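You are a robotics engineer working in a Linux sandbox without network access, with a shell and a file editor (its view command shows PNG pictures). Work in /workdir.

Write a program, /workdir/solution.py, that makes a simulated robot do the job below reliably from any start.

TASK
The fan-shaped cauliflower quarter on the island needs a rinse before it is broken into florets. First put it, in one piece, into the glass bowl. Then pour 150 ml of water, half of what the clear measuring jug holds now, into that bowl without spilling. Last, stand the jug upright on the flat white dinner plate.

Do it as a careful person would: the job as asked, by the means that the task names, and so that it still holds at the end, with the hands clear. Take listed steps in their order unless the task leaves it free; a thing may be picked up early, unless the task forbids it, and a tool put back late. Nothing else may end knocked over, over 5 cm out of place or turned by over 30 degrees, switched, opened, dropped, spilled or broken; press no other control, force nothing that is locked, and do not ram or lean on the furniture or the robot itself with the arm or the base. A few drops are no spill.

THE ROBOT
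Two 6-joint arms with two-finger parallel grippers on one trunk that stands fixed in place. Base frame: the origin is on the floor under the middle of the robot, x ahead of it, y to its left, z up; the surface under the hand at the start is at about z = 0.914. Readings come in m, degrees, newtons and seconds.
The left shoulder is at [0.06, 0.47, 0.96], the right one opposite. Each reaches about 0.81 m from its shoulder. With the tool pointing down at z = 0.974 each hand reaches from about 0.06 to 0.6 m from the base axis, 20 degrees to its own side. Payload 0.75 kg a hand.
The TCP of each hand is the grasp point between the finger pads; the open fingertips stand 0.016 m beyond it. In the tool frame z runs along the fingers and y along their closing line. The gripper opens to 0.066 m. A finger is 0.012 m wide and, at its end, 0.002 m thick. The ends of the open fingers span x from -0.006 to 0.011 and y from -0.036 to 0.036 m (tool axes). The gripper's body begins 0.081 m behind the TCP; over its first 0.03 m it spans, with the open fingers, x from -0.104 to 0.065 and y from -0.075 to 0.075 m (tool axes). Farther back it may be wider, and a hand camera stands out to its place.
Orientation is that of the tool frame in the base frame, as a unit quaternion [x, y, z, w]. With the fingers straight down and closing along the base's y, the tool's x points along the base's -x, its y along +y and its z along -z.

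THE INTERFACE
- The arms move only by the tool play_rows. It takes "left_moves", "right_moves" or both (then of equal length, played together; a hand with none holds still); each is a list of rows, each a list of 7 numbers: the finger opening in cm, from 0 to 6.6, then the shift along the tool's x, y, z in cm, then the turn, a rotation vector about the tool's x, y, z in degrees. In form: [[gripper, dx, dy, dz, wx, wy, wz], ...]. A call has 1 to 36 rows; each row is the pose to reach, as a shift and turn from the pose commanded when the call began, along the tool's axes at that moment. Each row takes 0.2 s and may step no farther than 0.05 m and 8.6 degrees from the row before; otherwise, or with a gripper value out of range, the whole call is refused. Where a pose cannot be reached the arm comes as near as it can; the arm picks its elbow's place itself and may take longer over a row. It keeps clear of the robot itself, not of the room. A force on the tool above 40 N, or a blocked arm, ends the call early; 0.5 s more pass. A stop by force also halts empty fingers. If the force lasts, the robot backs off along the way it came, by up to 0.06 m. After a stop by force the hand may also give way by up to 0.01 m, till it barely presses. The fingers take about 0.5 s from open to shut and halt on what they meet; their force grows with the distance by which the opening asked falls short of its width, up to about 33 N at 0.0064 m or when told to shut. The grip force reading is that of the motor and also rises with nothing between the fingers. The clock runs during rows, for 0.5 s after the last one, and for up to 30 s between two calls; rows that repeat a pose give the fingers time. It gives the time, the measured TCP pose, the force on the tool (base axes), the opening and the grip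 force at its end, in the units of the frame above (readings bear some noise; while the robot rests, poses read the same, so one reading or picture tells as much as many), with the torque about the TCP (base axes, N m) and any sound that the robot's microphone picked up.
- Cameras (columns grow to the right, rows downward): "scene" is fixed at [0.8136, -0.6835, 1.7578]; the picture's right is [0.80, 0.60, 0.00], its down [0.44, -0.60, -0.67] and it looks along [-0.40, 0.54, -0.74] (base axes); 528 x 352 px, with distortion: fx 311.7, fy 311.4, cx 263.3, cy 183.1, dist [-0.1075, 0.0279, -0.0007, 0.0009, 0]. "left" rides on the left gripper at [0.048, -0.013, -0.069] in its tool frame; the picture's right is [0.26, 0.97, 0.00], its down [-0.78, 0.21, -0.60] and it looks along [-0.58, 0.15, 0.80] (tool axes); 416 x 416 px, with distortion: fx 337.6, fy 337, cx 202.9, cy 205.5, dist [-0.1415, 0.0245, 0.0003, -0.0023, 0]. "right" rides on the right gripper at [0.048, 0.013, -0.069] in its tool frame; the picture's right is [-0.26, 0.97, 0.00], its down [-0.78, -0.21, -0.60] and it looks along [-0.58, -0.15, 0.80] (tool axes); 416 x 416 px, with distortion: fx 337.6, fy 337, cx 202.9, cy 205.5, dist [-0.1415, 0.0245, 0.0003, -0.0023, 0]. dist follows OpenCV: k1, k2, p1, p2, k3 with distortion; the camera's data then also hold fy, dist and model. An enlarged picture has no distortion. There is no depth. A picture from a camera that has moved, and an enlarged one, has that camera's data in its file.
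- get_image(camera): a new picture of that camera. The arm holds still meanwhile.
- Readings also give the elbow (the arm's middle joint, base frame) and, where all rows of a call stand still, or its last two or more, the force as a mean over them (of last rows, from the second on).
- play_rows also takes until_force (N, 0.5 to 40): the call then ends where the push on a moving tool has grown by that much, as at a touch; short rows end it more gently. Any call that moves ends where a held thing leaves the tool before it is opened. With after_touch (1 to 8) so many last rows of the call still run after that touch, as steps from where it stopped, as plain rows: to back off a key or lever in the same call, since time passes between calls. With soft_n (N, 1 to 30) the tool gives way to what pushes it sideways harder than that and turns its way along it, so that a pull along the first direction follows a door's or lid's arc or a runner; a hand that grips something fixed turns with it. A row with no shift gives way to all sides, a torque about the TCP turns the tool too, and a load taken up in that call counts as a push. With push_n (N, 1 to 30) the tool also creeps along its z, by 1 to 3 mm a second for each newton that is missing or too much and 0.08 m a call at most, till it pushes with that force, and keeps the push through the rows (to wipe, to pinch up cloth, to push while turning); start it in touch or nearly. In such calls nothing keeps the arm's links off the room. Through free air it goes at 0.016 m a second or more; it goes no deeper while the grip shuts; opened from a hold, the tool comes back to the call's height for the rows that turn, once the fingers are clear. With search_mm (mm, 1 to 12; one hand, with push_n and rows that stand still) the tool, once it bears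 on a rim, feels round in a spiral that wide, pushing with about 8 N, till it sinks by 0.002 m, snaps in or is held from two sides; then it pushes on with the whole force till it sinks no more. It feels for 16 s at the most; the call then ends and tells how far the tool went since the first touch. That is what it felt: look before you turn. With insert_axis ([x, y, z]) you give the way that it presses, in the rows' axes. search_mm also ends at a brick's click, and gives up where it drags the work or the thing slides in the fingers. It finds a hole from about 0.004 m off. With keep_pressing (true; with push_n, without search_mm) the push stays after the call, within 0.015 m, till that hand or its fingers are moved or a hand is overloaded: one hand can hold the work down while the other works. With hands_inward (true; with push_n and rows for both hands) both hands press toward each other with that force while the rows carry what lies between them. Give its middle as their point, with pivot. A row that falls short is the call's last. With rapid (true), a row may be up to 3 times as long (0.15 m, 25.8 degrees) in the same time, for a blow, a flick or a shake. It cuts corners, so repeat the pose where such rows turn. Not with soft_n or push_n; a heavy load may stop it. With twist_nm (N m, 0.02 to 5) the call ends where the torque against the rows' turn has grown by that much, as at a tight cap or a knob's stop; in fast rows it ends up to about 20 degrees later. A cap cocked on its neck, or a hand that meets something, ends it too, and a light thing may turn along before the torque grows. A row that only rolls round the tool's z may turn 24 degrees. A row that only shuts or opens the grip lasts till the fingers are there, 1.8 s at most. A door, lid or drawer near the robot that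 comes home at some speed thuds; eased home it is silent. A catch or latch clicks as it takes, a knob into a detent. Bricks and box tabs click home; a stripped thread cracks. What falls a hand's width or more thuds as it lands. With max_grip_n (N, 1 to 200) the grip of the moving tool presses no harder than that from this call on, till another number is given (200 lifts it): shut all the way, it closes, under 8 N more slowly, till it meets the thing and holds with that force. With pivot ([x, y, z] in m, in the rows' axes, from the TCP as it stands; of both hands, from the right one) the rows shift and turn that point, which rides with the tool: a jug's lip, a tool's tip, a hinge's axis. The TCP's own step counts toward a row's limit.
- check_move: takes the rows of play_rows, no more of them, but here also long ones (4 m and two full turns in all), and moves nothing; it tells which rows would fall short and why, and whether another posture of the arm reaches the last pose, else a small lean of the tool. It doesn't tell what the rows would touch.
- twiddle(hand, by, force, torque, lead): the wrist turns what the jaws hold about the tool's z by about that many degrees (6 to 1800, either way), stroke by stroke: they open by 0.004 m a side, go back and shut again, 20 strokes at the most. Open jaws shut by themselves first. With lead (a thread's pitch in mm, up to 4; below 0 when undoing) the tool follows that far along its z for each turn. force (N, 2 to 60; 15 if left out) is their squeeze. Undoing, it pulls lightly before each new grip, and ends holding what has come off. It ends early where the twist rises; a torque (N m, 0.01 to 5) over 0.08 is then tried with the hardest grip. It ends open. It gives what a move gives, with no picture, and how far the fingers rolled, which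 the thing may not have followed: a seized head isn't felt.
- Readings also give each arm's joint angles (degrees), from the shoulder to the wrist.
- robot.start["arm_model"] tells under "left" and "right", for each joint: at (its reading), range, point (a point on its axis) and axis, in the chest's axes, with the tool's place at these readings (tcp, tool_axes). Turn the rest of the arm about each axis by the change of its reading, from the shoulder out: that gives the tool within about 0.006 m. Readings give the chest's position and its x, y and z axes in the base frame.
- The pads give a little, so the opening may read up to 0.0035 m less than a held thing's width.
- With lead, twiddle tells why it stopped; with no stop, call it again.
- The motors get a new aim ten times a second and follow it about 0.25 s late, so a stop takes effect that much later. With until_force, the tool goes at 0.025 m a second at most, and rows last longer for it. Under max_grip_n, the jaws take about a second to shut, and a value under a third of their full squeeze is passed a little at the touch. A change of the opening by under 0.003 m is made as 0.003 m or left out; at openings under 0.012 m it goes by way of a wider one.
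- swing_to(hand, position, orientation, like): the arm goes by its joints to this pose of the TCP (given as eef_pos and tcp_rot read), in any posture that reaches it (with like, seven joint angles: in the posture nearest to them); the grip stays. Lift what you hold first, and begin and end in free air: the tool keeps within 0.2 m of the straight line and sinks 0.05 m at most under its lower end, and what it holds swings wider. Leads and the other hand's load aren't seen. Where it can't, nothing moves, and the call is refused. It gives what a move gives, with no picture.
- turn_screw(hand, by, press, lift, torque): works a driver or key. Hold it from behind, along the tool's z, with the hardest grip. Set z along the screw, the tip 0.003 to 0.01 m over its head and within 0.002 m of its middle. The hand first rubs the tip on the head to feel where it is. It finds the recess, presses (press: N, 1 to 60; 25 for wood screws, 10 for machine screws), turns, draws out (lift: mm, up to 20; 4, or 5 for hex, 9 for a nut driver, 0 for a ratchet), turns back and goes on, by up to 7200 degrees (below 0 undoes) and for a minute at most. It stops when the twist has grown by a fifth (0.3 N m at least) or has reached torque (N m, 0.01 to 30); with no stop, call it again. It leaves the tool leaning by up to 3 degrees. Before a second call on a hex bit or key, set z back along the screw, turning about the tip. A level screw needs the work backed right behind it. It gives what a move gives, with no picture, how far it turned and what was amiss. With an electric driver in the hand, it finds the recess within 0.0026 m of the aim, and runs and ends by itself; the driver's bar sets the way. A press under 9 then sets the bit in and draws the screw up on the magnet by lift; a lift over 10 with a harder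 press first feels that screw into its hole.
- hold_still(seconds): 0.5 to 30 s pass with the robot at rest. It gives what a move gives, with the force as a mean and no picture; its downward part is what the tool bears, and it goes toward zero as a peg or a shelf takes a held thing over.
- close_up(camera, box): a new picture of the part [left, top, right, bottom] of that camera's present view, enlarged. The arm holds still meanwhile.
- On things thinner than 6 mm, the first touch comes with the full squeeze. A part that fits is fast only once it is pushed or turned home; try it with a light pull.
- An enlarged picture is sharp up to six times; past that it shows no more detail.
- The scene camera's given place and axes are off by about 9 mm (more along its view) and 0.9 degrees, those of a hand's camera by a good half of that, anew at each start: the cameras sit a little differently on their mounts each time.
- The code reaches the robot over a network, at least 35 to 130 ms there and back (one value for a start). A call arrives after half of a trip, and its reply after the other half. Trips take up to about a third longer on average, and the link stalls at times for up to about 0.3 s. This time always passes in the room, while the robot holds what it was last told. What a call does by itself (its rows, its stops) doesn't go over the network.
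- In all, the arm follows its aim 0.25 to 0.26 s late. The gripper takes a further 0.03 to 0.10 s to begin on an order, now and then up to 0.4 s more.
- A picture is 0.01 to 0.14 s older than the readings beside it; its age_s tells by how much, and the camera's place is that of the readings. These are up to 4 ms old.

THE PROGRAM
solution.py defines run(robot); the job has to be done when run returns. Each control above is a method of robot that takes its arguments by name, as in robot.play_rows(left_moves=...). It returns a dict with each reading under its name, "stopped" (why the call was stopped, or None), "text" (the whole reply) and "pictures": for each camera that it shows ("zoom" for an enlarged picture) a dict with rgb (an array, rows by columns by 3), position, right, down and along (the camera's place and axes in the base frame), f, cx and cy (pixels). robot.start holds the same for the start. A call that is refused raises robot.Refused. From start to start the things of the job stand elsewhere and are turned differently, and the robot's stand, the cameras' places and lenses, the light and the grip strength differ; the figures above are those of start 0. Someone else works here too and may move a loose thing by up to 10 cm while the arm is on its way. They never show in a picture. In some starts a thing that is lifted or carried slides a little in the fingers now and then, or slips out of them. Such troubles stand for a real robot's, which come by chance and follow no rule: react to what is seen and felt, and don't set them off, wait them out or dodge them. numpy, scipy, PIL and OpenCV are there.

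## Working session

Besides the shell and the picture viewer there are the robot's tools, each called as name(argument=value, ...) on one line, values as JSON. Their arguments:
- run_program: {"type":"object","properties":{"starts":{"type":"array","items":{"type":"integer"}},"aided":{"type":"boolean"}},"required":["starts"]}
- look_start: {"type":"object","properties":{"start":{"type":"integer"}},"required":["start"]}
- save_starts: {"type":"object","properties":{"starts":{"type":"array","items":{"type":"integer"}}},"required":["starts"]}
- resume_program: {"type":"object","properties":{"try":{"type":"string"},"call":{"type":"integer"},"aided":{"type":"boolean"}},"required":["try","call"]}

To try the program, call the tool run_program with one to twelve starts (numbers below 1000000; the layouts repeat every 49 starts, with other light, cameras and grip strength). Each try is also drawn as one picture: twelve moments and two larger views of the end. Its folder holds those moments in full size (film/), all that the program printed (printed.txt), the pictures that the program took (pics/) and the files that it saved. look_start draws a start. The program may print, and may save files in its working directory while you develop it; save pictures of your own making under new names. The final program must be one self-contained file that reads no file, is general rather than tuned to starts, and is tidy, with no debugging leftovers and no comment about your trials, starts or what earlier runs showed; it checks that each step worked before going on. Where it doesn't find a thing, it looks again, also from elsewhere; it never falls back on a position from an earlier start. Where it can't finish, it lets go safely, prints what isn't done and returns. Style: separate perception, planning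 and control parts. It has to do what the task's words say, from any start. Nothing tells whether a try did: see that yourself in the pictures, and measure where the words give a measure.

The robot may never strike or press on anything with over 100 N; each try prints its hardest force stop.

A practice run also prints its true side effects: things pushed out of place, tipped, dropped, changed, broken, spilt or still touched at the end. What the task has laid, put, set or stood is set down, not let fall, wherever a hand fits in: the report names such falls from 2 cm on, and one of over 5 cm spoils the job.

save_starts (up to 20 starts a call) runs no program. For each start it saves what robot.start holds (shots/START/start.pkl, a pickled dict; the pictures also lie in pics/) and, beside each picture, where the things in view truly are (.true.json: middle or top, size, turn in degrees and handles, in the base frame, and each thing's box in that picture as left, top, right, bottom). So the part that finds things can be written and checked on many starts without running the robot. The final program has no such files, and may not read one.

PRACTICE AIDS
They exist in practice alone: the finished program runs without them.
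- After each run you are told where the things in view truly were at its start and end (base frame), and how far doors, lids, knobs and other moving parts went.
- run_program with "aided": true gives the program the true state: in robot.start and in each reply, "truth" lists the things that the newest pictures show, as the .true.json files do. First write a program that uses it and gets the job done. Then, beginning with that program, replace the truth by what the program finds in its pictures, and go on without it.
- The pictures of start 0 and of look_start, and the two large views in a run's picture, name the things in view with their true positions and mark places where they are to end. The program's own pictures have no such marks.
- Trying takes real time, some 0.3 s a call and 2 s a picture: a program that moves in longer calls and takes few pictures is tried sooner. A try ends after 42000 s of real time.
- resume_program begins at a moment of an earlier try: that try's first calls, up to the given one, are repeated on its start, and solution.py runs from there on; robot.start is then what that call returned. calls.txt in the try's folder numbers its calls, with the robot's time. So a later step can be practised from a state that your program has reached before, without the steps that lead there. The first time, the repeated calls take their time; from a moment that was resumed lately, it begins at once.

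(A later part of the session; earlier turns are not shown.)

```bash
cd /workdir; cat src/e_find* src/ee_cameras* src/f_arm*
```

```text
# ----------------------------------------------------------------------------
# Perception: finding things in a picture
# ----------------------------------------------------------------------------


def camera_mount_error(view, tool):
    """The correction, in the tool frame, that puts the open fingers where their camera sees them."""
    fits = [align(view, finger_outline, lambda x: tool @ pose(place=x + guess), [0.005] * 3, 10)
            for guess in itertools.product((-0.005, 0, 0.005), (-0.003, 0.003), (0,))]
    return inverse(max(fits, key=lambda T: agreement(view, finger_outline, T))) @ tool


def fit_near(view, shape, T, width=8, shift=0.02, rise=0.0, spin=15.0, lean=0.0):
    """The agreement and pose of a thing near T, seen by a camera whose place and tilt are a little off."""
    def placed(x):
        near = turned(shifted(T, x[:3]), x[3:6], T[:3, 3] + x[:3])
        skewed = turned(near, (x[6], x[7], 0), view.eye)
        return shifted(skewed, (near - skewed)[:3, 3] * (1, 1, 0))

    height, tilt = view.doubt
    fitted = align(view, shape, placed, [shift, shift, np.hypot(height, rise), lean, lean, spin, tilt, tilt], width)
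    return agreement(view, shape, fitted), fitted


def fit_around(view, shape, guesses, reach, rise=0.0, **freedom):
    """Like fit_near, for a thing that lies within reach of one of the guesses."""
    distance = np.linalg.norm(guesses[0][:3, 3] - view.eye)
    sway = np.hypot(np.hypot(view.doubt[0], rise), distance * np.radians(view.doubt[1]))
    heights = (0, -1.3 * sway, 1.3 * sway) if sway > 0.03 * distance else (0,)
    step = max(6 / view.scale(guesses[0][:3, 3]), reach / 16)
    found = scan(view, shape, [shifted(T, Z * h) for T in guesses for h in heights], reach, step, 6)
    starts = [T for _, T in found] + guesses[:1]
    return max((fit_near(view, shape, T, 10, rise=rise, **freedom) for T in starts), key=lambda fit: fit[0])


def nudge(view, shape, T, point, reach):
    """The agreement and pose of a thing near the camera, whose turn is known and whose point is within reach."""
    def fit(start):
        U = align(view, shape, lambda x: turned(shifted(start, x[:3]), x[3:], apply(start, point) + x[:3]),
                  [0.006] * 3 + [1.5] * 3, 4)
        return agreement(view, shape, U), U

    heights = np.arange(-0.6, 0.61, 0.2) * reach
    found = scan(view, shape, [shifted(T, Z * h) for h in heights], reach, 0.002, 12)
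    return max((fit(U) for _, U in found),
               key=lambda f: f[0] - 0.04 * (np.linalg.norm(apply(f[1], point) - apply(T, point)) / reach) ** 2)


def fit_quarter(view, guess, reach):
    """Like fit_around, for a quarter in either resting pose; it looks alike in both, so the guessed one is favoured."""
    fits = [fit_around(view, Quarter.outline, spins(Quarter.resting(pose(turn, guess[:3, 3])), range(0, 360, 15)),
                       reach, lean=1.0) for turn in (np.eye(3), Quarter.PROPPED)]
    return max(fits, key=lambda fit: fit[0] + 0.08 * (Quarter.propped(fit[1]) == Quarter.propped(guess)))


def fit_jug(view, shape, guess, reach):
    """Like fit_around, for a jug that may be turned any way: its body first, then its handle."""
    fit = fit_around(view, shape, spins(guess, range(0, 360, 30)), reach)
    ways = spins(fit[1], range(0, 360, 2))
    scores = []
    for T in ways:
        sides = Jug.BAR.tube(apply(inverse(T), view.eye), Y, *Jug.BAR_SECTION)
        scores.append(np.mean(np.min([view.edge_profiles(*side.seen(view, T), LINE, 2).max(axis=1)
                                      for side in sides], axis=0)))
    peaks = np.where(scores >= ndimage.maximum_filter1d(scores, 11, mode="wrap"), scores, 0)
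    fits = [fit_near(view, shape, ways[i], 3, spin=3) for i in np.argsort(-peaks)[:3]]
    return max(fits + [fit], key=lambda f: f[0])


def water_level(view, T, low, high):
    """The agreement and height of the water's surface in the jug at T, which stands about upright."""
    eye = apply(inverse(T), view.eye)
    level = inverse(upright_turn(T)) @ T

    def surface(height):
        top = Jug.water(eye, height)[0]
        top = Curve(top.points - Z * height, top.along, top.outward, top.kind)
        return (lambda _: [top]), pose(level[:3, :3], apply(T, Z * height))

    heights = np.arange(low, high, 0.0005)
    best = heights[np.argmax([agreement(view, *surface(h), slack=2) for h in heights])]
    shape, flat = surface(best)
    top = align(view, shape, lambda x: turned(shifted(flat, T[:3, 2] * x[0]), (x[1], x[2], 0), flat[:3, 3]),
                [0.003, 2, 2], 4)
    floor = align(view, lambda e: Jug.water(e, best)[1:], lambda x: shifted(T, T[:3, 2] * x[0]), [0.001], 2)
    return agreement(view, shape, top), float(apply(inverse(floor), top[:3, 3])[2])


def table_outline(view, feet):
    """The corners of the table's top: the wood around the feet of the things that stand on it."""
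    cell = 0.01
    axes = [np.arange(low - 0.3, high + 0.3, cell) for low, high in zip(feet.min(axis=0), feet.max(axis=0))]
    grid = np.stack(np.broadcast_arrays(axes[0][:, None], axes[1], TABLE), -1)
    pixels = view.project(grid)
    colour = view.sample(pixels)
    among = np.zeros(grid.shape[:2], np.uint8)
    cv2.fillConvexPoly(among, cv2.convexHull(((feet - grid[0, 0, :2]) / cell)[:, ::-1].astype(np.int32)), 1)
    warmth = colour[..., 0] - colour[..., 2]
    bare = (among > 0) & (warmth > np.median(warmth[among > 0]) - 0.1)
    off = colour - np.median(colour[bare & (colour[..., 1] >= np.median(colour[bare][:, 1]))], axis=0)
    wood = (np.abs(off.mean(axis=2)) < 0.2) & (np.ptp(off, axis=2) < 0.2) & view.shows(pixels)
    labels = ndimage.label(ndimage.binary_opening(wood, iterations=2))[0]
    top = np.isin(labels, labels[among > 0]) & (labels > 0)
    return cv2.convexHull(np.vstack([grid[top][:, :2], feet]).astype(np.float32))


def paleness(view, centre, radius):
    """The share of a level disc that shows cauliflower white instead of wood or glass."""
    points = np.vstack([centre + heading(np.arange(0, 360, 15.0)) * r for r in np.linspace(0.2, 1, 5) * radius])
    pixels = view.project(points)
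    colour = view.sample(pixels[None])[0]
    wood = np.median(view.sample(view.project(centre + heading(np.arange(0, 360, 5.0)) * 0.13)[None])[0], axis=0)
    shown = view.shows(pixels)
    return np.sum(((colour - wood) @ PALE > 0.15) & shown) / max(shown.sum(), 0.5 * len(points))


class Cameras:
    """Takes pictures and gives them as Views in the frame in which the hands move."""

    def __init__(self, link, hands):
        self.link, self.hands = link, hands
        self.scene_shift = np.zeros(3)
        self.wide = {name: View(picture) for name, picture in link.readings["pictures"].items()}
        self.scene = self.wide["scene"].pose
        self.mount_error = {side: camera_mount_error(self.wide[side], hand.pose) for side, hand in hands.items()}
        self.on_tool = {side: self.mount_error[side] @ inverse(hand.pose) @ self.wide[side].pose
                        for side, hand in hands.items()}

    def present(self, camera):
        """A View that has the camera's present pose."""
        self.wide[camera].pose = (shifted(self.scene, self.scene_shift) if camera == "scene"
                                  else self.hands[camera].pose @ self.on_tool[camera])
        return self.wide[camera]

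    def faces(self, camera, point):
        wide = self.present(camera)
        return wide.frames(wide.project(point), 15)

    def box(self, camera, point, radius):
        """The part of the camera's picture that shows a ball around the point."""
        wide = self.present(camera)
        half = wide.size / wide.size[1] * np.clip(radius * wide.scale(point), wide.size[1] / 12, wide.size[1] / 2)
        middle = np.clip(wide.project(point), half, wide.size - half)
        return np.concatenate([middle - half, middle + half]).astype(int).tolist()

    def view(self, camera, point=None, radius=None):
        """A new picture, enlarged around the point if one is given."""
        if point is None:
            picture = self.link.call("get_image", camera=camera)["pictures"][camera]
        else:
            picture = self.link.call("close_up", camera=camera, box=self.box(camera, point, radius))["pictures"]["zoom"]
        if camera == "scene":
            view = View(picture)
            view.pose = shifted(view.pose, self.scene_shift)
        else:
            view, tool = View(picture, (0.005, 3.0)), self.hands[camera].pose
            view.pose = tool @ self.mount_error[camera] @ inverse(tool) @ view.pose
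            for corners in finger_solids(self.hands[camera].width):
                view.hide_solid(apply(tool, corners))
        for hand in self.hands.values():
            if hand.side != camera:
                view.hide_arm(hand.balls())
        return view


# ----------------------------------------------------------------------------
# Planning: reach and clearance
# ----------------------------------------------------------------------------


class Arm:
    """Closed-form kinematics of one arm, and the room that it takes up."""

    UPPER, FOREARM, HAND = np.hypot(0.3, 0.06), 0.3, 0.2
    CRANK = np.arctan2(0.06, 0.3)
    # With less reach to spare than this, a loaded arm may read its own friction as a great force.
    EASY_SPARE = 0.1
    # Balls (x, y, z, radius) that cover the gripper, in the tool frame.
    BALLS = np.array([(0, 0.025, 0, 0.012), (0, -0.025, 0, 0.012), (0, 0.032, -0.035, 0.018),
                      (0, -0.032, -0.035, 0.018), (0, 0.042, -0.07, 0.025), (0, -0.042, -0.07, 0.025),
                      (0, 0.045, -0.098, 0.032), (0, -0.045, -0.098, 0.032), (0.043, 0, -0.085, 0.022),
                      (-0.075, 0, -0.1, 0.032), (0, 0, -0.115, 0.042), (0, 0, -0.16, 0.04),
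                      (0, 0, -0.2, 0.04)])

    def __init__(self, side, start):
        model = start["arm_model"][side]
        self.side = side
        self.shoulder = np.add(start["chest position"], model["point"][1])
        self.signs = np.array([-1, 1, 1, -1, 1, -1] if side == "left" else [1] * 6)
        self.low, self.high = np.delete(np.array(model["range"], float), 2, axis=0).T

    def solve(self, poses):
        """For each pose: the joint angles (wrist bent forward), the elbow and the reach to spare."""
        poses = np.asarray(poses)
        wrist = poses[:, :3, 3] - self.HAND * poses[:, :3, 2] - self.shoulder
        span = np.linalg.norm(wrist, axis=1)
        spare = self.UPPER + self.FOREARM - span
        span = np.clip(span, 0.05, self.UPPER + self.FOREARM - 1e-5)
        swivel = np.arctan2(wrist[:, 1], wrist[:, 0])
        lean = (np.arctan2(np.hypot(wrist[:, 0], wrist[:, 1]), wrist[:, 2])
                - np.arccos((self.UPPER ** 2 + span ** 2 - self.FOREARM ** 2) / (2 * self.UPPER * span)))
        bend = np.arccos((span ** 2 - self.UPPER ** 2 - self.FOREARM ** 2) / (2 * self.UPPER * self.FOREARM))
        forearm = Rotation.from_euler("ZY", np.column_stack([swivel, lean + bend])).as_matrix()
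        M = forearm.transpose(0, 2, 1) @ poses[:, :3, :3]
        joints = np.column_stack([swivel, lean - self.CRANK, bend + self.CRANK,
                                  np.arctan2(M[:, 1, 2], M[:, 0, 2]), np.arccos(np.clip(M[:, 2, 2], -1, 1)),
                                  np.arctan2(M[:, 2, 1], -M[:, 2, 0])])
        elbow = self.shoulder + self.UPPER * (np.sin(lean)[:, None] * heading(np.degrees(swivel))
                                              + np.cos(lean)[:, None] * Z)
        return np.degrees(joints) * self.signs, elbow, spare

    def tool_poses(self, joints):
        swivel, lean, bend, *wrist = np.radians(np.asarray(joints) * self.signs).T
        upper, forearm = (Rotation.from_euler("ZY", np.column_stack([swivel, a]))
                          for a in (lean + self.CRANK, lean + bend))
        turns = (forearm * Rotation.from_euler("ZYZ", np.column_stack(wrist))).as_matrix()
        places = (self.shoulder + upper.apply(Z * self.UPPER) + forearm.apply(Z * self.FOREARM)
                  + turns[:, :, 2] * self.HAND)
        return [pose(R, p) for R, p in zip(turns, places)]

    def postures(self, poses):
        """The two ways in which the wrist can follow the poses, as joint angles."""
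        joints = self.solve(poses)[0]
        for way in (joints, joints * (1, 1, 1, 1, -1, 1) + (0, 0, 0, 180, 0, 180)):
            way = way.copy()
            way[0] = wrap(way[0])
            yield np.unwrap(way, period=360, axis=0)

    def way(self, poses, now):
        """The joint angles along the poses for an arm that begins near the angles now."""
        return min(self.postures(poses), key=lambda way: np.abs(way[0] - now).sum())

    def strain(self, poses, now=None, loaded=False):
        """How awkward a path is (inf if it cannot be followed), and the posture to begin it in."""
        spare = self.solve(poses)[2].min()
        cost = 2.2 * penalty(spare, 0.012, self.EASY_SPARE) if loaded else penalty(spare, 0.008, 0.06)
        ways = list(self.postures(poses)) if now is None else [self.way(poses, now)]
        costs = [penalty(np.minimum(way - self.low, self.high - way).min(), 5, 30)
                 + 0.3 * penalty(np.abs(way[:, 4]).min(), -1, 15)
                 + 0.1 * np.abs(way[:, 3]).max() / 180 for way in ways]
        return cost + min(costs), ways[int(np.argmin(costs))][0]

    def balls(self, poses):
        """Balls that cover the gripper and the forearm at each pose."""
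        poses = np.asarray(poses)
        hand = placed_balls(poses, self.BALLS)
        wrist, elbow = hand[:, -1:], np.insert(self.solve(poses)[1], 3, 0.04, axis=1)[:, None]
        return np.concatenate([hand, wrist + (elbow - wrist) * np.linspace(0.2, 1, 5)[:, None]], axis=1)


def penalty(room, least, ample):
    """0 with ample room, rising to 1 with the least room, inf below that."""
    return np.inf if room < least else max(0.0, (ample - room) / (ample - least)) ** 2


def placed_balls(poses, balls):
    poses = np.asarray(poses)
    centres = balls[:, :3] @ poses[:, :3, :3].transpose(0, 2, 1) + poses[:, None, :3, 3]
    return np.concatenate([centres, np.broadcast_to(balls[:, 3:], centres.shape[:2] + (1,))], axis=2)


def clearance(balls, things):
    """The least gap between the balls and the things ({kind: pose}), each taken as a cone on the table."""
    x, y, z, radius = np.reshape(balls, (-1, 4)).T[:, :, None]
    cx, cy, foot, top, height = np.array([(*T[:2, 3], *kind.SOLID) for kind, T in things.items()]).T
    beside = np.hypot(x - cx, y - cy) - foot - (top - foot) * np.clip((z - TABLE) / height, 0, 1)
    above = z - TABLE - height
    outside = np.hypot(np.maximum(beside, 0), np.maximum(above, 0))
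    return float(np.min(outside + np.minimum(np.maximum(beside, above), 0) - radius))


def separation(balls, others):
    a, b = np.reshape(balls, (-1, 1, 4)), np.reshape(others, (1, -1, 4))
    return float(np.min(np.linalg.norm(a[..., :3] - b[..., :3], axis=2) - a[..., 3] - b[..., 3]))


def without(things, kind):
    return {k: T for k, T in things.items() if k is not kind}


def tool_cost(arm, poses, things, now=None, loaded=False):
    """The cost of taking the tool along the poses (inf if it cannot be done), and the posture to begin in."""
    cost, posture = arm.strain(poses, now, loaded)
    if np.isfinite(cost):
        cost += penalty(clearance(arm.balls(poses), things), 0.012, 0.045)
    return cost, posture


def free_route(arm, start, now, goal, posture, things, other_arm):
    """Legs through free air to a goal in a given posture: (pose, None) goes straight, (pose, joints) swings."""
    def raised(T, by):
        return shifted(T, by * (Z - 0.4 * unit((T[:3, 3] - arm.shoulder) * (1, 1, 0))))

    def room(poses):
        balls = arm.balls(poses)
        return min(clearance(balls, things), separation(balls, other_arm) - 0.02,
                   np.min(balls[..., 2] - balls[..., 3]) - TABLE)

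    def straight(poses, joints):
        path = through(poses, 0.02, 5)
        way = arm.way(path, joints)
        followed = (arm.solve(path)[2].min() > 0.002 and np.all((way > arm.low) & (way < arm.high))
                    and np.abs(np.diff(way, axis=0)).max() < 30)
        return way[-1], room(path) if followed else -np.inf

    leaving, arriving = (min(0.035, room([T]) - 0.005) for T in (start, goal))
    end, free = straight([start, goal], now)
    if free > min(leaving, arriving) and np.abs(end - posture).max() < 30 and gap(start, goal)[0] < 0.15:
        return [(goal, None)]
    for up, down in sorted(itertools.product(np.arange(0, 0.25, 0.04), repeat=2), key=sum):
        A, B = raised(start, up), raised(goal, down)
        (first, out), (last, back) = straight([start, A], now), straight([goal, B], posture)
        if out > leaving and back > arriving and room(arm.tool_poses(np.linspace(first, last, 30))) > 0.045:
            return [(A, None)] * bool(up) + [(B, last)] + [(goal, None)] * bool(down)
    return None


def viewpoints(arm, camera, point, distance, things, other_arm, clutter=(), like=None):
    """Tool poses, with postures, from which the hand's camera has a clear view of the point; best first.

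    Views along which the clutter lies are avoided, and postures near the one to be like are favoured.
    """
    options, outward = [], bearing(point - arm.shoulder)
    for aside, pitch, far in itertools.product(range(-90, 91, 15), (65, 75, 85), (1.0, 1.25, 1.6)):
        T = aimed(outward + aside, pitch, np.zeros(3))
        eye = T @ camera @ pose(rotation(X * 7))
        T = shifted(T, point - eye[:3, 3] - distance * far * eye[:3, 2])
        cost, posture = arm.strain([T], like)
        balls = arm.balls([T])
        sight = np.insert(point - np.outer(np.linspace(0.02, distance * far, 12), eye[:3, 2]), 3, 0, axis=1)
        cost += (penalty(clearance(balls, things), 0.035, 0.07) + penalty(separation(balls, other_arm), 0.07, 0.14)
                 + 2 * penalty(separation(sight, other_arm), -0.05, 0.07) + 0.5 * (far - 1))
        cost += 0.02 * abs(pitch - 75) + (0.1 * abs(aside) / 75 if like is None else
                                          0.01 * abs(wrap(outward + aside - bearing(arm.tool_poses([like])[0][:3, 2]))))
        for place in clutter:
            cost += 0.5 * abs(unit((place - point) * (1, 1, 0)) @ unit(eye[:3, 2] * (1, 1, 0))) ** 2
        if np.isfinite(cost):
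            options.append((cost, T, posture))
    return [option[1:] for option in sorted(options, key=lambda option: option[0])]
```

```bash
cd /workdir; cat src/g_plan* src/h_control*
```

```text
# ----------------------------------------------------------------------------
# Planning: how to handle the quarter
# ----------------------------------------------------------------------------

FINGER_MIDDLE, FINGERTIP = 0.0026, 0.016


def from_fingertips(T):
    """The tool pose that puts the point midway between the fingertips at T."""
    return T @ pose(place=(-FINGER_MIDDLE, 0, -FINGERTIP))


class Cradle:
    """Lifting the narrow end on two fingers rolls the quarter onto its broad end."""

    OPENING = 0.026
    AXIS, NARROW_END = heading(19), heading(109)
    CONTACT = 0.002 * AXIS + 0.058 * NARROW_END - 0.002 * Z
    TOOL = from_fingertips(aimed(-71, 30, CONTACT))
    ROLLS_BY = -0.04 * NARROW_END
    LOOKS = ((0, 0, -0.11), (0, 0, -0.055))

    @classmethod
    def tools(cls):
        return [(0.0, cls.TOOL)]

    @classmethod
    def path(cls, Q):
        tool, axis, rolling = Q @ cls.TOOL, Q[:3, :3] @ cls.AXIS, cls.rolling()
        path = [shifted(tool, apply(Q, point) - apply(Q, cls.CONTACT)) for point in rolling]
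        return path, shifted(path[-1], 0.05 * np.cross(Z, axis) + 0.02 * Z)

    @classmethod
    def rolling(cls):
        T = np.eye(4)
        floor = Quarter.POINTS[:, 2].min()
        for _ in range(17):
            yield apply(T, cls.CONTACT)
            points = apply(T, Quarter.POINTS)
            T = turned(T, 3 * cls.AXIS, points[points[:, 2] < points[:, 2].min() + 0.002].mean(axis=0))
            T = shifted(T, Z * (floor - apply(T, Quarter.POINTS)[:, 2].min()))


class Pinch:
    """The raised end of the propped quarter, between the coring cut and the underside."""

    OPENING, FORCE, WIDTHS = 0.056, 10.0, (0.022, 0.041)
    NORMAL = Quarter.NORMALS[2]
    END = unit(np.cross(NORMAL, heading(17.7)))
    ACROSS = np.cross(END, NORMAL)
    STRAIGHT = from_fingertips(frame(-END, 0.05 * ACROSS - NORMAL, 0.005 * ACROSS + 0.057 * END + 0.0145 * NORMAL))
    LOOKS = ((0.05, 0, -0.1), (0.02, 0, -0.055), (0, 0, -0.025))

    @classmethod
    def tools(cls):
        """The grips with their prices: swivelling about the closing line lengthens the arm's reach."""
        return [(abs(angle) / 40, turned(cls.STRAIGHT, cls.STRAIGHT[:3, 1] * angle, backed(cls.STRAIGHT, -0.011)[:3, 3]))
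                for angle in range(-48, 49, 8)]


def in_bowl(Q, bowl, above=0.0):
    """The quarter, turned as Q, where it lies deepest in the bowl without touching; raised by above."""
    points = Quarter.POINTS @ Q[:3, :3].T

    def height(aside):
        return np.max(np.interp(np.hypot(*(points[:, :2] + aside).T), *Bowl.INSIDE) - points[:, 2])

    aside = min(itertools.product(np.arange(-0.02, 0.021, 0.004), repeat=2), key=height)
    return pose(Q[:3, :3], bowl[:3, 3] + (*aside, height(aside) + above))


def way_into_bowl(arm, now, Q, held, things):
    """The cost and the poses of the held quarter from Q, up past the rim and over it to the bowl's floor."""
    top = Z * (TABLE + Bowl.SOLID[2] + Quarter.PROPPED_HEIGHT + 0.03)
    others = without(without(things, Bowl), Quarter)

    def cost(way):
        return tool_cost(arm, [T @ held for T in through(way, 0.03, 10)], others, now)[0]

    def rising_cost(way):
        balls = placed_balls(through(way[1:], 0.02, 10)[1:], np.insert(Quarter.POINTS, 3, 0, axis=1))
        return (cost(way) + min(penalty(clearance(balls, without(things, Quarter)), -0.01, 0.02), 3.0)
                + 3 * level_distance(way[0][:3, 3], way[-1][:3, 3]))

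    rising = min(([Q, shifted(Q, Z * 0.015), pose(Q[:3, :3], Q[:3, 3] * (1, 1, 0) + top + (*aside, 0))]
                  for aside in itertools.product(np.arange(-0.075, 0.076, 0.025), repeat=2)), key=rising_cost)
    ends = [in_bowl(T, things[Bowl]) for T in spins(Q, range(-90, 91, 10))]
    way = min((rising + [pose(end[:3, :3], end[:3, 3] * (1, 1, 0) + top), end] for end in ends),
              key=lambda way: cost(way) + 0.002 * gap(Q, way[-1])[1])
    return cost(way), way


# ----------------------------------------------------------------------------
# Planning: how to handle the jug
# ----------------------------------------------------------------------------


class Grip:
    """A way for one arm to hold the jug: by the handle to carry it, or by the rim to turn it where it stands."""

    # Under the jug's weight, hand and jug hang lower than the readings say.
    DROOP = shifted(turned(np.eye(4), -6 * Y, np.array([Jug.HANDLE, 0, 0.094])), -0.015 * Z)

    def __init__(self, arm, tool, carries):
        self.arm, self.tool, self.carries = arm, tool, carries
        self.opening = 0.028 if carries else 0.05
        self.widths = (0.004, 0.016) if carries else (-0.001, 0.016)
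        self.price = 1.0 if carries else 1.3

    @classmethod
    def every(cls, arms):
        for arm, side in itertools.product(arms, (90, -90)):
            on_handle = aimed(side + HANDLE_SPLAY * np.sign(side), HANDLE_PITCH, (Jug.HANDLE, 0, 0.106 - 0.0004 * HANDLE_PITCH))
            yield cls(arm, on_handle @ pose(place=(-FINGER_MIDDLE, 0, HANDLE_DEPTH)), True)
            for at in (-135, -105, -75, -45, 45, 75, 105, 135):
                yield cls(arm, aimed(at + side, 45, heading(at) * 0.059 + Z * 0.137), False)

    def cost(self, jugs, things, now=None):
        """The cost of moving the held jug along these poses, and the posture to begin in."""
        cost, posture = tool_cost(self.arm, [J @ self.tool for J in jugs], things, now, self.carries)
        if np.isfinite(cost):
            cost += penalty(clearance(placed_balls(jugs, Jug.BALLS), things), 0.0, 0.03)
        return cost, posture

    def cost_at_rest(self, J, things):
        """The cost of taking or leaving the jug where it stands at J."""
        tool = J @ self.tool
        return tool_cost(self.arm, [backed(tool, 0.07), tool, shifted(tool, Z * 0.05)], things, None, self.carries)[0]


HANDLE_PITCH, HANDLE_DEPTH, HANDLE_SPLAY = 30, -0.003, 6


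def pouring(bowl, side, tilt):
    """The jug's pose at a tilt, pouring from a bearing of the bowl: upright it hangs beside the rim."""
    out, height = (np.interp(tilt, (0, 50, 60), values) for values in ((0.14, 0.035, 0.03), (0.195, 0.175, 0.16)))
    R = rotation(Z * side) @ rotation(-Y * tilt)
    return pose(R, bowl[:3, 3] + heading(side) * out + Z * height - R @ Jug.LIP)


def carrying(start, end, height, long_way):
    """The jug's poses from start to end, upright, with its base at least this high between them."""
    spin = wrap(yaw_of(end) - yaw_of(start))
    spin -= 360 * np.sign(spin) * long_way
    shares = np.linspace(0, 1, 2 + int(max(abs(spin) / 8, level_distance(start[:3, 3], end[:3, 3]) / 0.03)))
    return ([start] + [standing(start[:3, 3] + (end - start)[:3, 3] * s, yaw_of(start) + spin * s, TABLE + height)
                       for s in shares] + [end])


class Carry:
    """One hold on the jug: the grip, the jug's path, and the bowl's side if the path leads to the pour."""

    def __init__(self, grip, path, posture, side):
        self.grip, self.path, self.posture, self.side = grip, path, posture, side


class JugRoutes:
    """The cheapest chain of holds that takes the jug to the bowl and then onto the plate.

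    Between two holds the jug rests on the table, where the other hand or another grip takes over.
    """

    YAWS = range(0, 360, 15)
    TILTS = (0, 12, 25, 38, 50, 62, 76)

    def __init__(self, grips, things, table, last_rest):
        self.grips, self.jug, self.things = grips, things[Jug], without(things, Jug)
        in_place = spins(last_rest, self.YAWS)
        on_table = in_place + [standing(place, yaw) for place in self.free_spots(table) for yaw in self.YAWS]
        self.rests = on_table + [standing(things[Plate][:3, 3], yaw, TABLE + Plate.FLOOR) for yaw in self.YAWS]
        self.on_plate = np.arange(len(self.rests)) >= len(on_table)
        self.tiltings = [[pouring(things[Bowl], side, t) for t in self.TILTS] for side in self.YAWS]
        self.holds = np.array([[g.cost_at_rest(J, self.things) if g.carries or i < len(in_place) else np.inf
                                for i, J in enumerate(self.rests)] for g in grips])
        crowding = [penalty(clearance(placed_balls([J], Jug.BALLS), self.things), 0.008, 0.04) for J in on_table]
        self.leavings = self.holds + np.pad(crowding, (0, len(self.YAWS)))
        self.pours = np.array([[g.cost(tilting, self.things)[0] if g.carries else np.inf
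                                for tilting in self.tiltings] for g in grips])
        self.after = self.costs_to_go(np.where(self.on_plate, 0.0, np.inf), np.inf)
        self.after_pour = (self.leavings + self.after).min(axis=1)
        self.before = self.costs_to_go(np.full(len(self.rests), np.inf), self.pours.min(axis=1) + self.after_pour)

    def free_spots(self, table):
        """Places between the bowl and the plate, well inside the table's edge, with room for the jug."""
        middle = (self.things[Bowl][:2, 3] + self.things[Plate][:2, 3]) / 2
        spots = [middle + shift for shift in itertools.product(np.arange(-0.16, 0.161, 0.04), repeat=2)]
        return [p for p in spots if cv2.pointPolygonTest(table, tuple(p), True) > 0.07
                and clearance([(*p, TABLE + z, 0.06) for z in (0.02, 0.1)], self.things) > 0.02]

    def costs_to_go(self, costs, finishing):
        """For each rest, the least cost to the job's end if all ways between rests were free."""
        prices = np.array([g.price for g in self.grips])
        for _ in range(4):
            onward = np.minimum((self.leavings + costs).min(axis=1), finishing)
            via = (self.holds + (prices + onward)[:, None]).min(axis=0)
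            costs = np.where(self.on_plate, costs, np.minimum(costs, via))
        return costs

    def moves(self, start, rest, to_pour, held):
        """What may come next: (cost, estimate of what follows, grip's index, rest's index, side's index)."""
        for g in range(len(self.grips)) if held is None else [held]:
            taking = self.grips[g].price + self.holds[g, rest] if held is None else 0
            to_go = self.before if to_pour else self.after
            for r in np.flatnonzero(np.isfinite(taking + self.leavings[g] + to_go)):
                yield taking + self.leavings[g, r] + effort(start, self.rests[r]), to_go[r], g, r, None
            for s in np.flatnonzero(np.isfinite(taking + self.pours[g] + self.after_pour[g]) & to_pour):
                yield taking + self.pours[g, s] + effort(start, self.tiltings[s][0]), self.after_pour[g], g, None, s

    def best_way(self, start, now, g, r, s):
        """The added cost and the Carry for a move, over or around what is in between."""
        grip, best = self.grips[g], (np.inf, None)
        ending = [self.rests[r]] if s is None else self.tiltings[s]
        for height, long_way in itertools.product((0.065, 0.135) if grip.carries else (0.0,), (False, True)):
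            path = carrying(start, ending[0], height, long_way)
            followed, posture = grip.arm.strain([J @ grip.tool for J in path + ending], now, grip.carries)
            if np.isfinite(followed):
                cost = 0.4 * grip.cost(path[1:-1], self.things, posture)[0] + 0.3 * (height > 0.1)
                if cost < best[0]:
                    best = cost, Carry(grip, path, posture, None if s is None else self.YAWS[s])
        return best

    def chain(self, to_pour, held=None, now=None):
        """The Carries from the jug's present pose to the job's end, or None; held is the grip it is in."""
        queue, order, visited = [], itertools.count(), set()

        def branch(spent, chain, start, rest, to_pour, held, now):
            for cost, to_go, *move in self.moves(start, rest, to_pour, held):
                heapq.heappush(queue, (spent + cost + 1.2 * to_go, next(order), spent + cost,
                                       chain, start, now, to_pour, move, None))

        branch(0, [], self.jug, 0, to_pour, None if held is None else self.grips.index(held), now)
        for _ in range(1500):
            if not queue:
                break
            key, _, spent, chain, start, now, to_pour, (g, r, s), carry = heapq.heappop(queue)
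            state = (r, to_pour) if s is None else (g, s, "pour")
            if state in visited:
                continue
            if carry is None:
                cost, carry = self.best_way(start, now, g, r, s)
                if carry:
                    heapq.heappush(queue, (key + cost, next(order), spent + cost,
                                           chain, start, now, to_pour, (g, r, s), carry))
                continue
            visited.add(state)
            if s is not None:
                posture = carry.grip.arm.way([J @ carry.grip.tool for J in carry.path], carry.posture)[-1]
                branch(spent, chain + [carry], carry.path[-1], None, False, g, posture)
            elif self.on_plate[r]:
                return chain + [carry]
            else:
                branch(spent, chain + [carry], self.rests[r], r, to_pour, None, None)
        return None


def effort(start, end):
    return 0.3 * level_distance(start[:3, 3], end[:3, 3]) + 0.001 * abs(wrap(yaw_of(end) - yaw_of(start)))


class Dosing:
    """Tilts that pour the portion in ever smaller helpings, each corrected by what the last one left."""

    def __init__(self, volume):
        self.left, self.goal = volume, volume - PORTION
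        self.tilt = None

    def reached(self, tilt):
        self.tilt = tilt

    def next_tilt(self, left):
        """The next tilt, given the millilitres left in the jug; None when enough is poured."""
        excess, flowed = left - self.goal, self.left - left > 5
        self.left = left
        if excess < 7:
            return None
        if self.tilt is None:
            return Jug.tilt_leaving(self.goal + 0.55 * excess)
        if not flowed:
            return self.tilt + np.clip(0.02 * excess, 0.4, 3)
        return self.tilt + Jug.tilt_leaving(self.goal + 0.4 * max(excess - 25, 0)) - Jug.tilt_leaving(left)


# ----------------------------------------------------------------------------
# Control: the hands
# ----------------------------------------------------------------------------


class Setback(Exception):
    """A step did not work out; it may be tried again."""


class Halt(Setback):
    """The robot ended a move early."""


class Link:
    """The robot's controls and its newest readings."""

    def __init__(self, robot):
        self.robot, self.readings = robot, dict(robot.start)

    def call(self, control, **arguments):
        try:
            reply = getattr(self.robot, control)(**arguments)
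        except self.robot.Refused as refusal:
            raise Setback(f"{control} was refused: {refusal}") from refusal
        self.readings.update(reply)
        return reply


class Hand:
    """One arm. Its joints are soft and stick, so each is aimed past its goal by as much as it was seen to trail."""

    WIDE = 0.066
    # Degrees by which each joint trails as its angle falls and as it rises, with the wrist half a metre out.
    TRAIL = np.array([(-0.2, -2.2, -0.85, -0.4, -0.35, -0.3), (0.2, 0.0, 0.05, 0.3, 0.15, 0.3)])
    JUG_TRAIL = np.array([(0, -2.0, -0.5, 0, 0, 0), (0, -1.0, -0.35, 0, 0, 0)])

    def __init__(self, link, side):
        self.link, self.side, self.arm = link, side, Arm(side, link.readings)
        self.opening = self.WIDE
        self.home, self.home_posture = self.pose, self.joints
        self.goal = self.aim = self.pose
        self.trail, self.rising = self.TRAIL, np.zeros(6, bool)

    def reading(self, name):
        return self.link.readings[f"{self.side}_{name}"]

    @property
    def pose(self):
        return pose(Rotation.from_quat(self.reading("tcp_rot")).as_matrix(), self.reading("eef_pos"))

    @property
    def joints(self):
        return np.delete(self.reading("joint angles"), 2)

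    @property
    def width(self):
        return self.reading("gripper_width")

    @property
    def parked(self):
        return gap(self.goal, self.home)[0] < 0.02

    @property
    def stretched(self):
        return self.arm.solve([self.pose])[2][0] < Arm.EASY_SPARE

    def balls(self):
        return self.arm.balls([self.pose])[0]

    def check(self, reply):
        if reply["stopped"]:
            self.goal = self.aim = self.pose
            raise Halt(reply["stopped"])

    def play(self, aims, **options):
        for first in range(0, len(aims), 36):
            batch = aims[first:first + 36]
            steps = [inverse(self.aim) @ T for T in batch]
            rows = [[100 * self.opening, *(100 * T[:3, 3]).tolist(), *rotvec(T).tolist()] for T in steps]
            reply = self.link.call("play_rows", **{f"{self.side}_moves": rows}, **options)
            self.aim = batch[-1]
            self.check(reply)

    def leverage(self, T):
        """How much more each joint trails at this pose: the shoulder's share grows with the reach."""
        wrist = backed(T, Arm.HAND)[:3, 3]
        return np.array([1, max(level_distance(wrist, self.arm.shoulder), 0.2) / 0.5, 1, 1, 1, 1])

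    def aims(self, path):
        """What to command so that the tool passes through the path."""
        passed, *way = self.arm.way([self.pose] + path, self.joints)
        aims = []
        for T, joints in zip(path, way):
            moves = np.abs(joints - passed) > 0.06
            self.rising, passed = np.where(moves, joints > passed, self.rising), np.where(moves, joints, passed)
            aims.append(joints + np.choose(self.rising, self.trail) * self.leverage(T))
        return through([self.aim] + self.arm.tool_poses(aims), 0.048, 8.4)[1:]

    def follow(self, poses, step=0.03, turn=6.0, rest=1):
        """Move through the poses, by step metres and turn degrees a row, and stay for rest rows.

        A stretched arm is halted now and then by its own friction, and goes on from where it is.
        """
        path = through([self.goal] + poses, step, turn)[1:]
        for left in reversed(range(6)):
            aims, self.goal = self.aims(path), poses[-1]
            try:
                return self.play(aims + aims[-1:] * rest)
            except Halt as halt:
                if not (left and "force" in str(halt) and self.stretched):
                    raise
            path = path[int(np.argmin([np.dot(gap(T, self.pose), (1, 0.002)) for T in path])):]

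    def learn(self):
        """Note how far the joints stayed behind in the last move, which has to have ended in free air."""
        reached, wanted = self.arm.way([self.pose, self.goal], self.joints)
        behind = wanted - reached
        behind[[3, 5]] -= (behind[[3, 5]] - behind[[3, 5]].mean()) * max(0, 1 - abs(wanted[4]) / 20)
        seen = np.clip(np.choose(self.rising, self.trail) + behind / self.leverage(self.goal), -7, 7)
        self.trail = np.array([np.where(self.rising, np.minimum(self.trail[0], seen), seen),
                               np.where(self.rising, seen, np.maximum(self.trail[1], seen))])

    def trim(self, rounds=3, tolerance=0.0015):
        """After a move in free air, correct the aim until the tool is at its goal."""
        for _ in range(rounds):
            self.learn()
            distance, angle = gap(self.pose, self.goal)
            if distance < tolerance and angle < 600 * tolerance:
                return
            self.follow([self.goal])

    def reach(self, T, step=0.015, tolerance=0.0015):
        self.follow([T], step, 5)
        self.trim(tolerance=tolerance)

    def swing(self, T, posture):
        reply = self.link.call("swing_to", hand=self.side, position=T[:3, 3].tolist(),
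                               orientation=Rotation.from_matrix(T[:3, :3]).as_quat().tolist(),
                               like=np.insert(posture, 2, 0).tolist())
        self.goal = self.aim = T
        self.check(reply)

    def fingers(self, opening, rows=4, **options):
        self.opening = opening
        self.play([self.aim] * rows, **options)

    def shut(self, force, rows=8):
        self.fingers(0.0, rows, max_grip_n=force)
```

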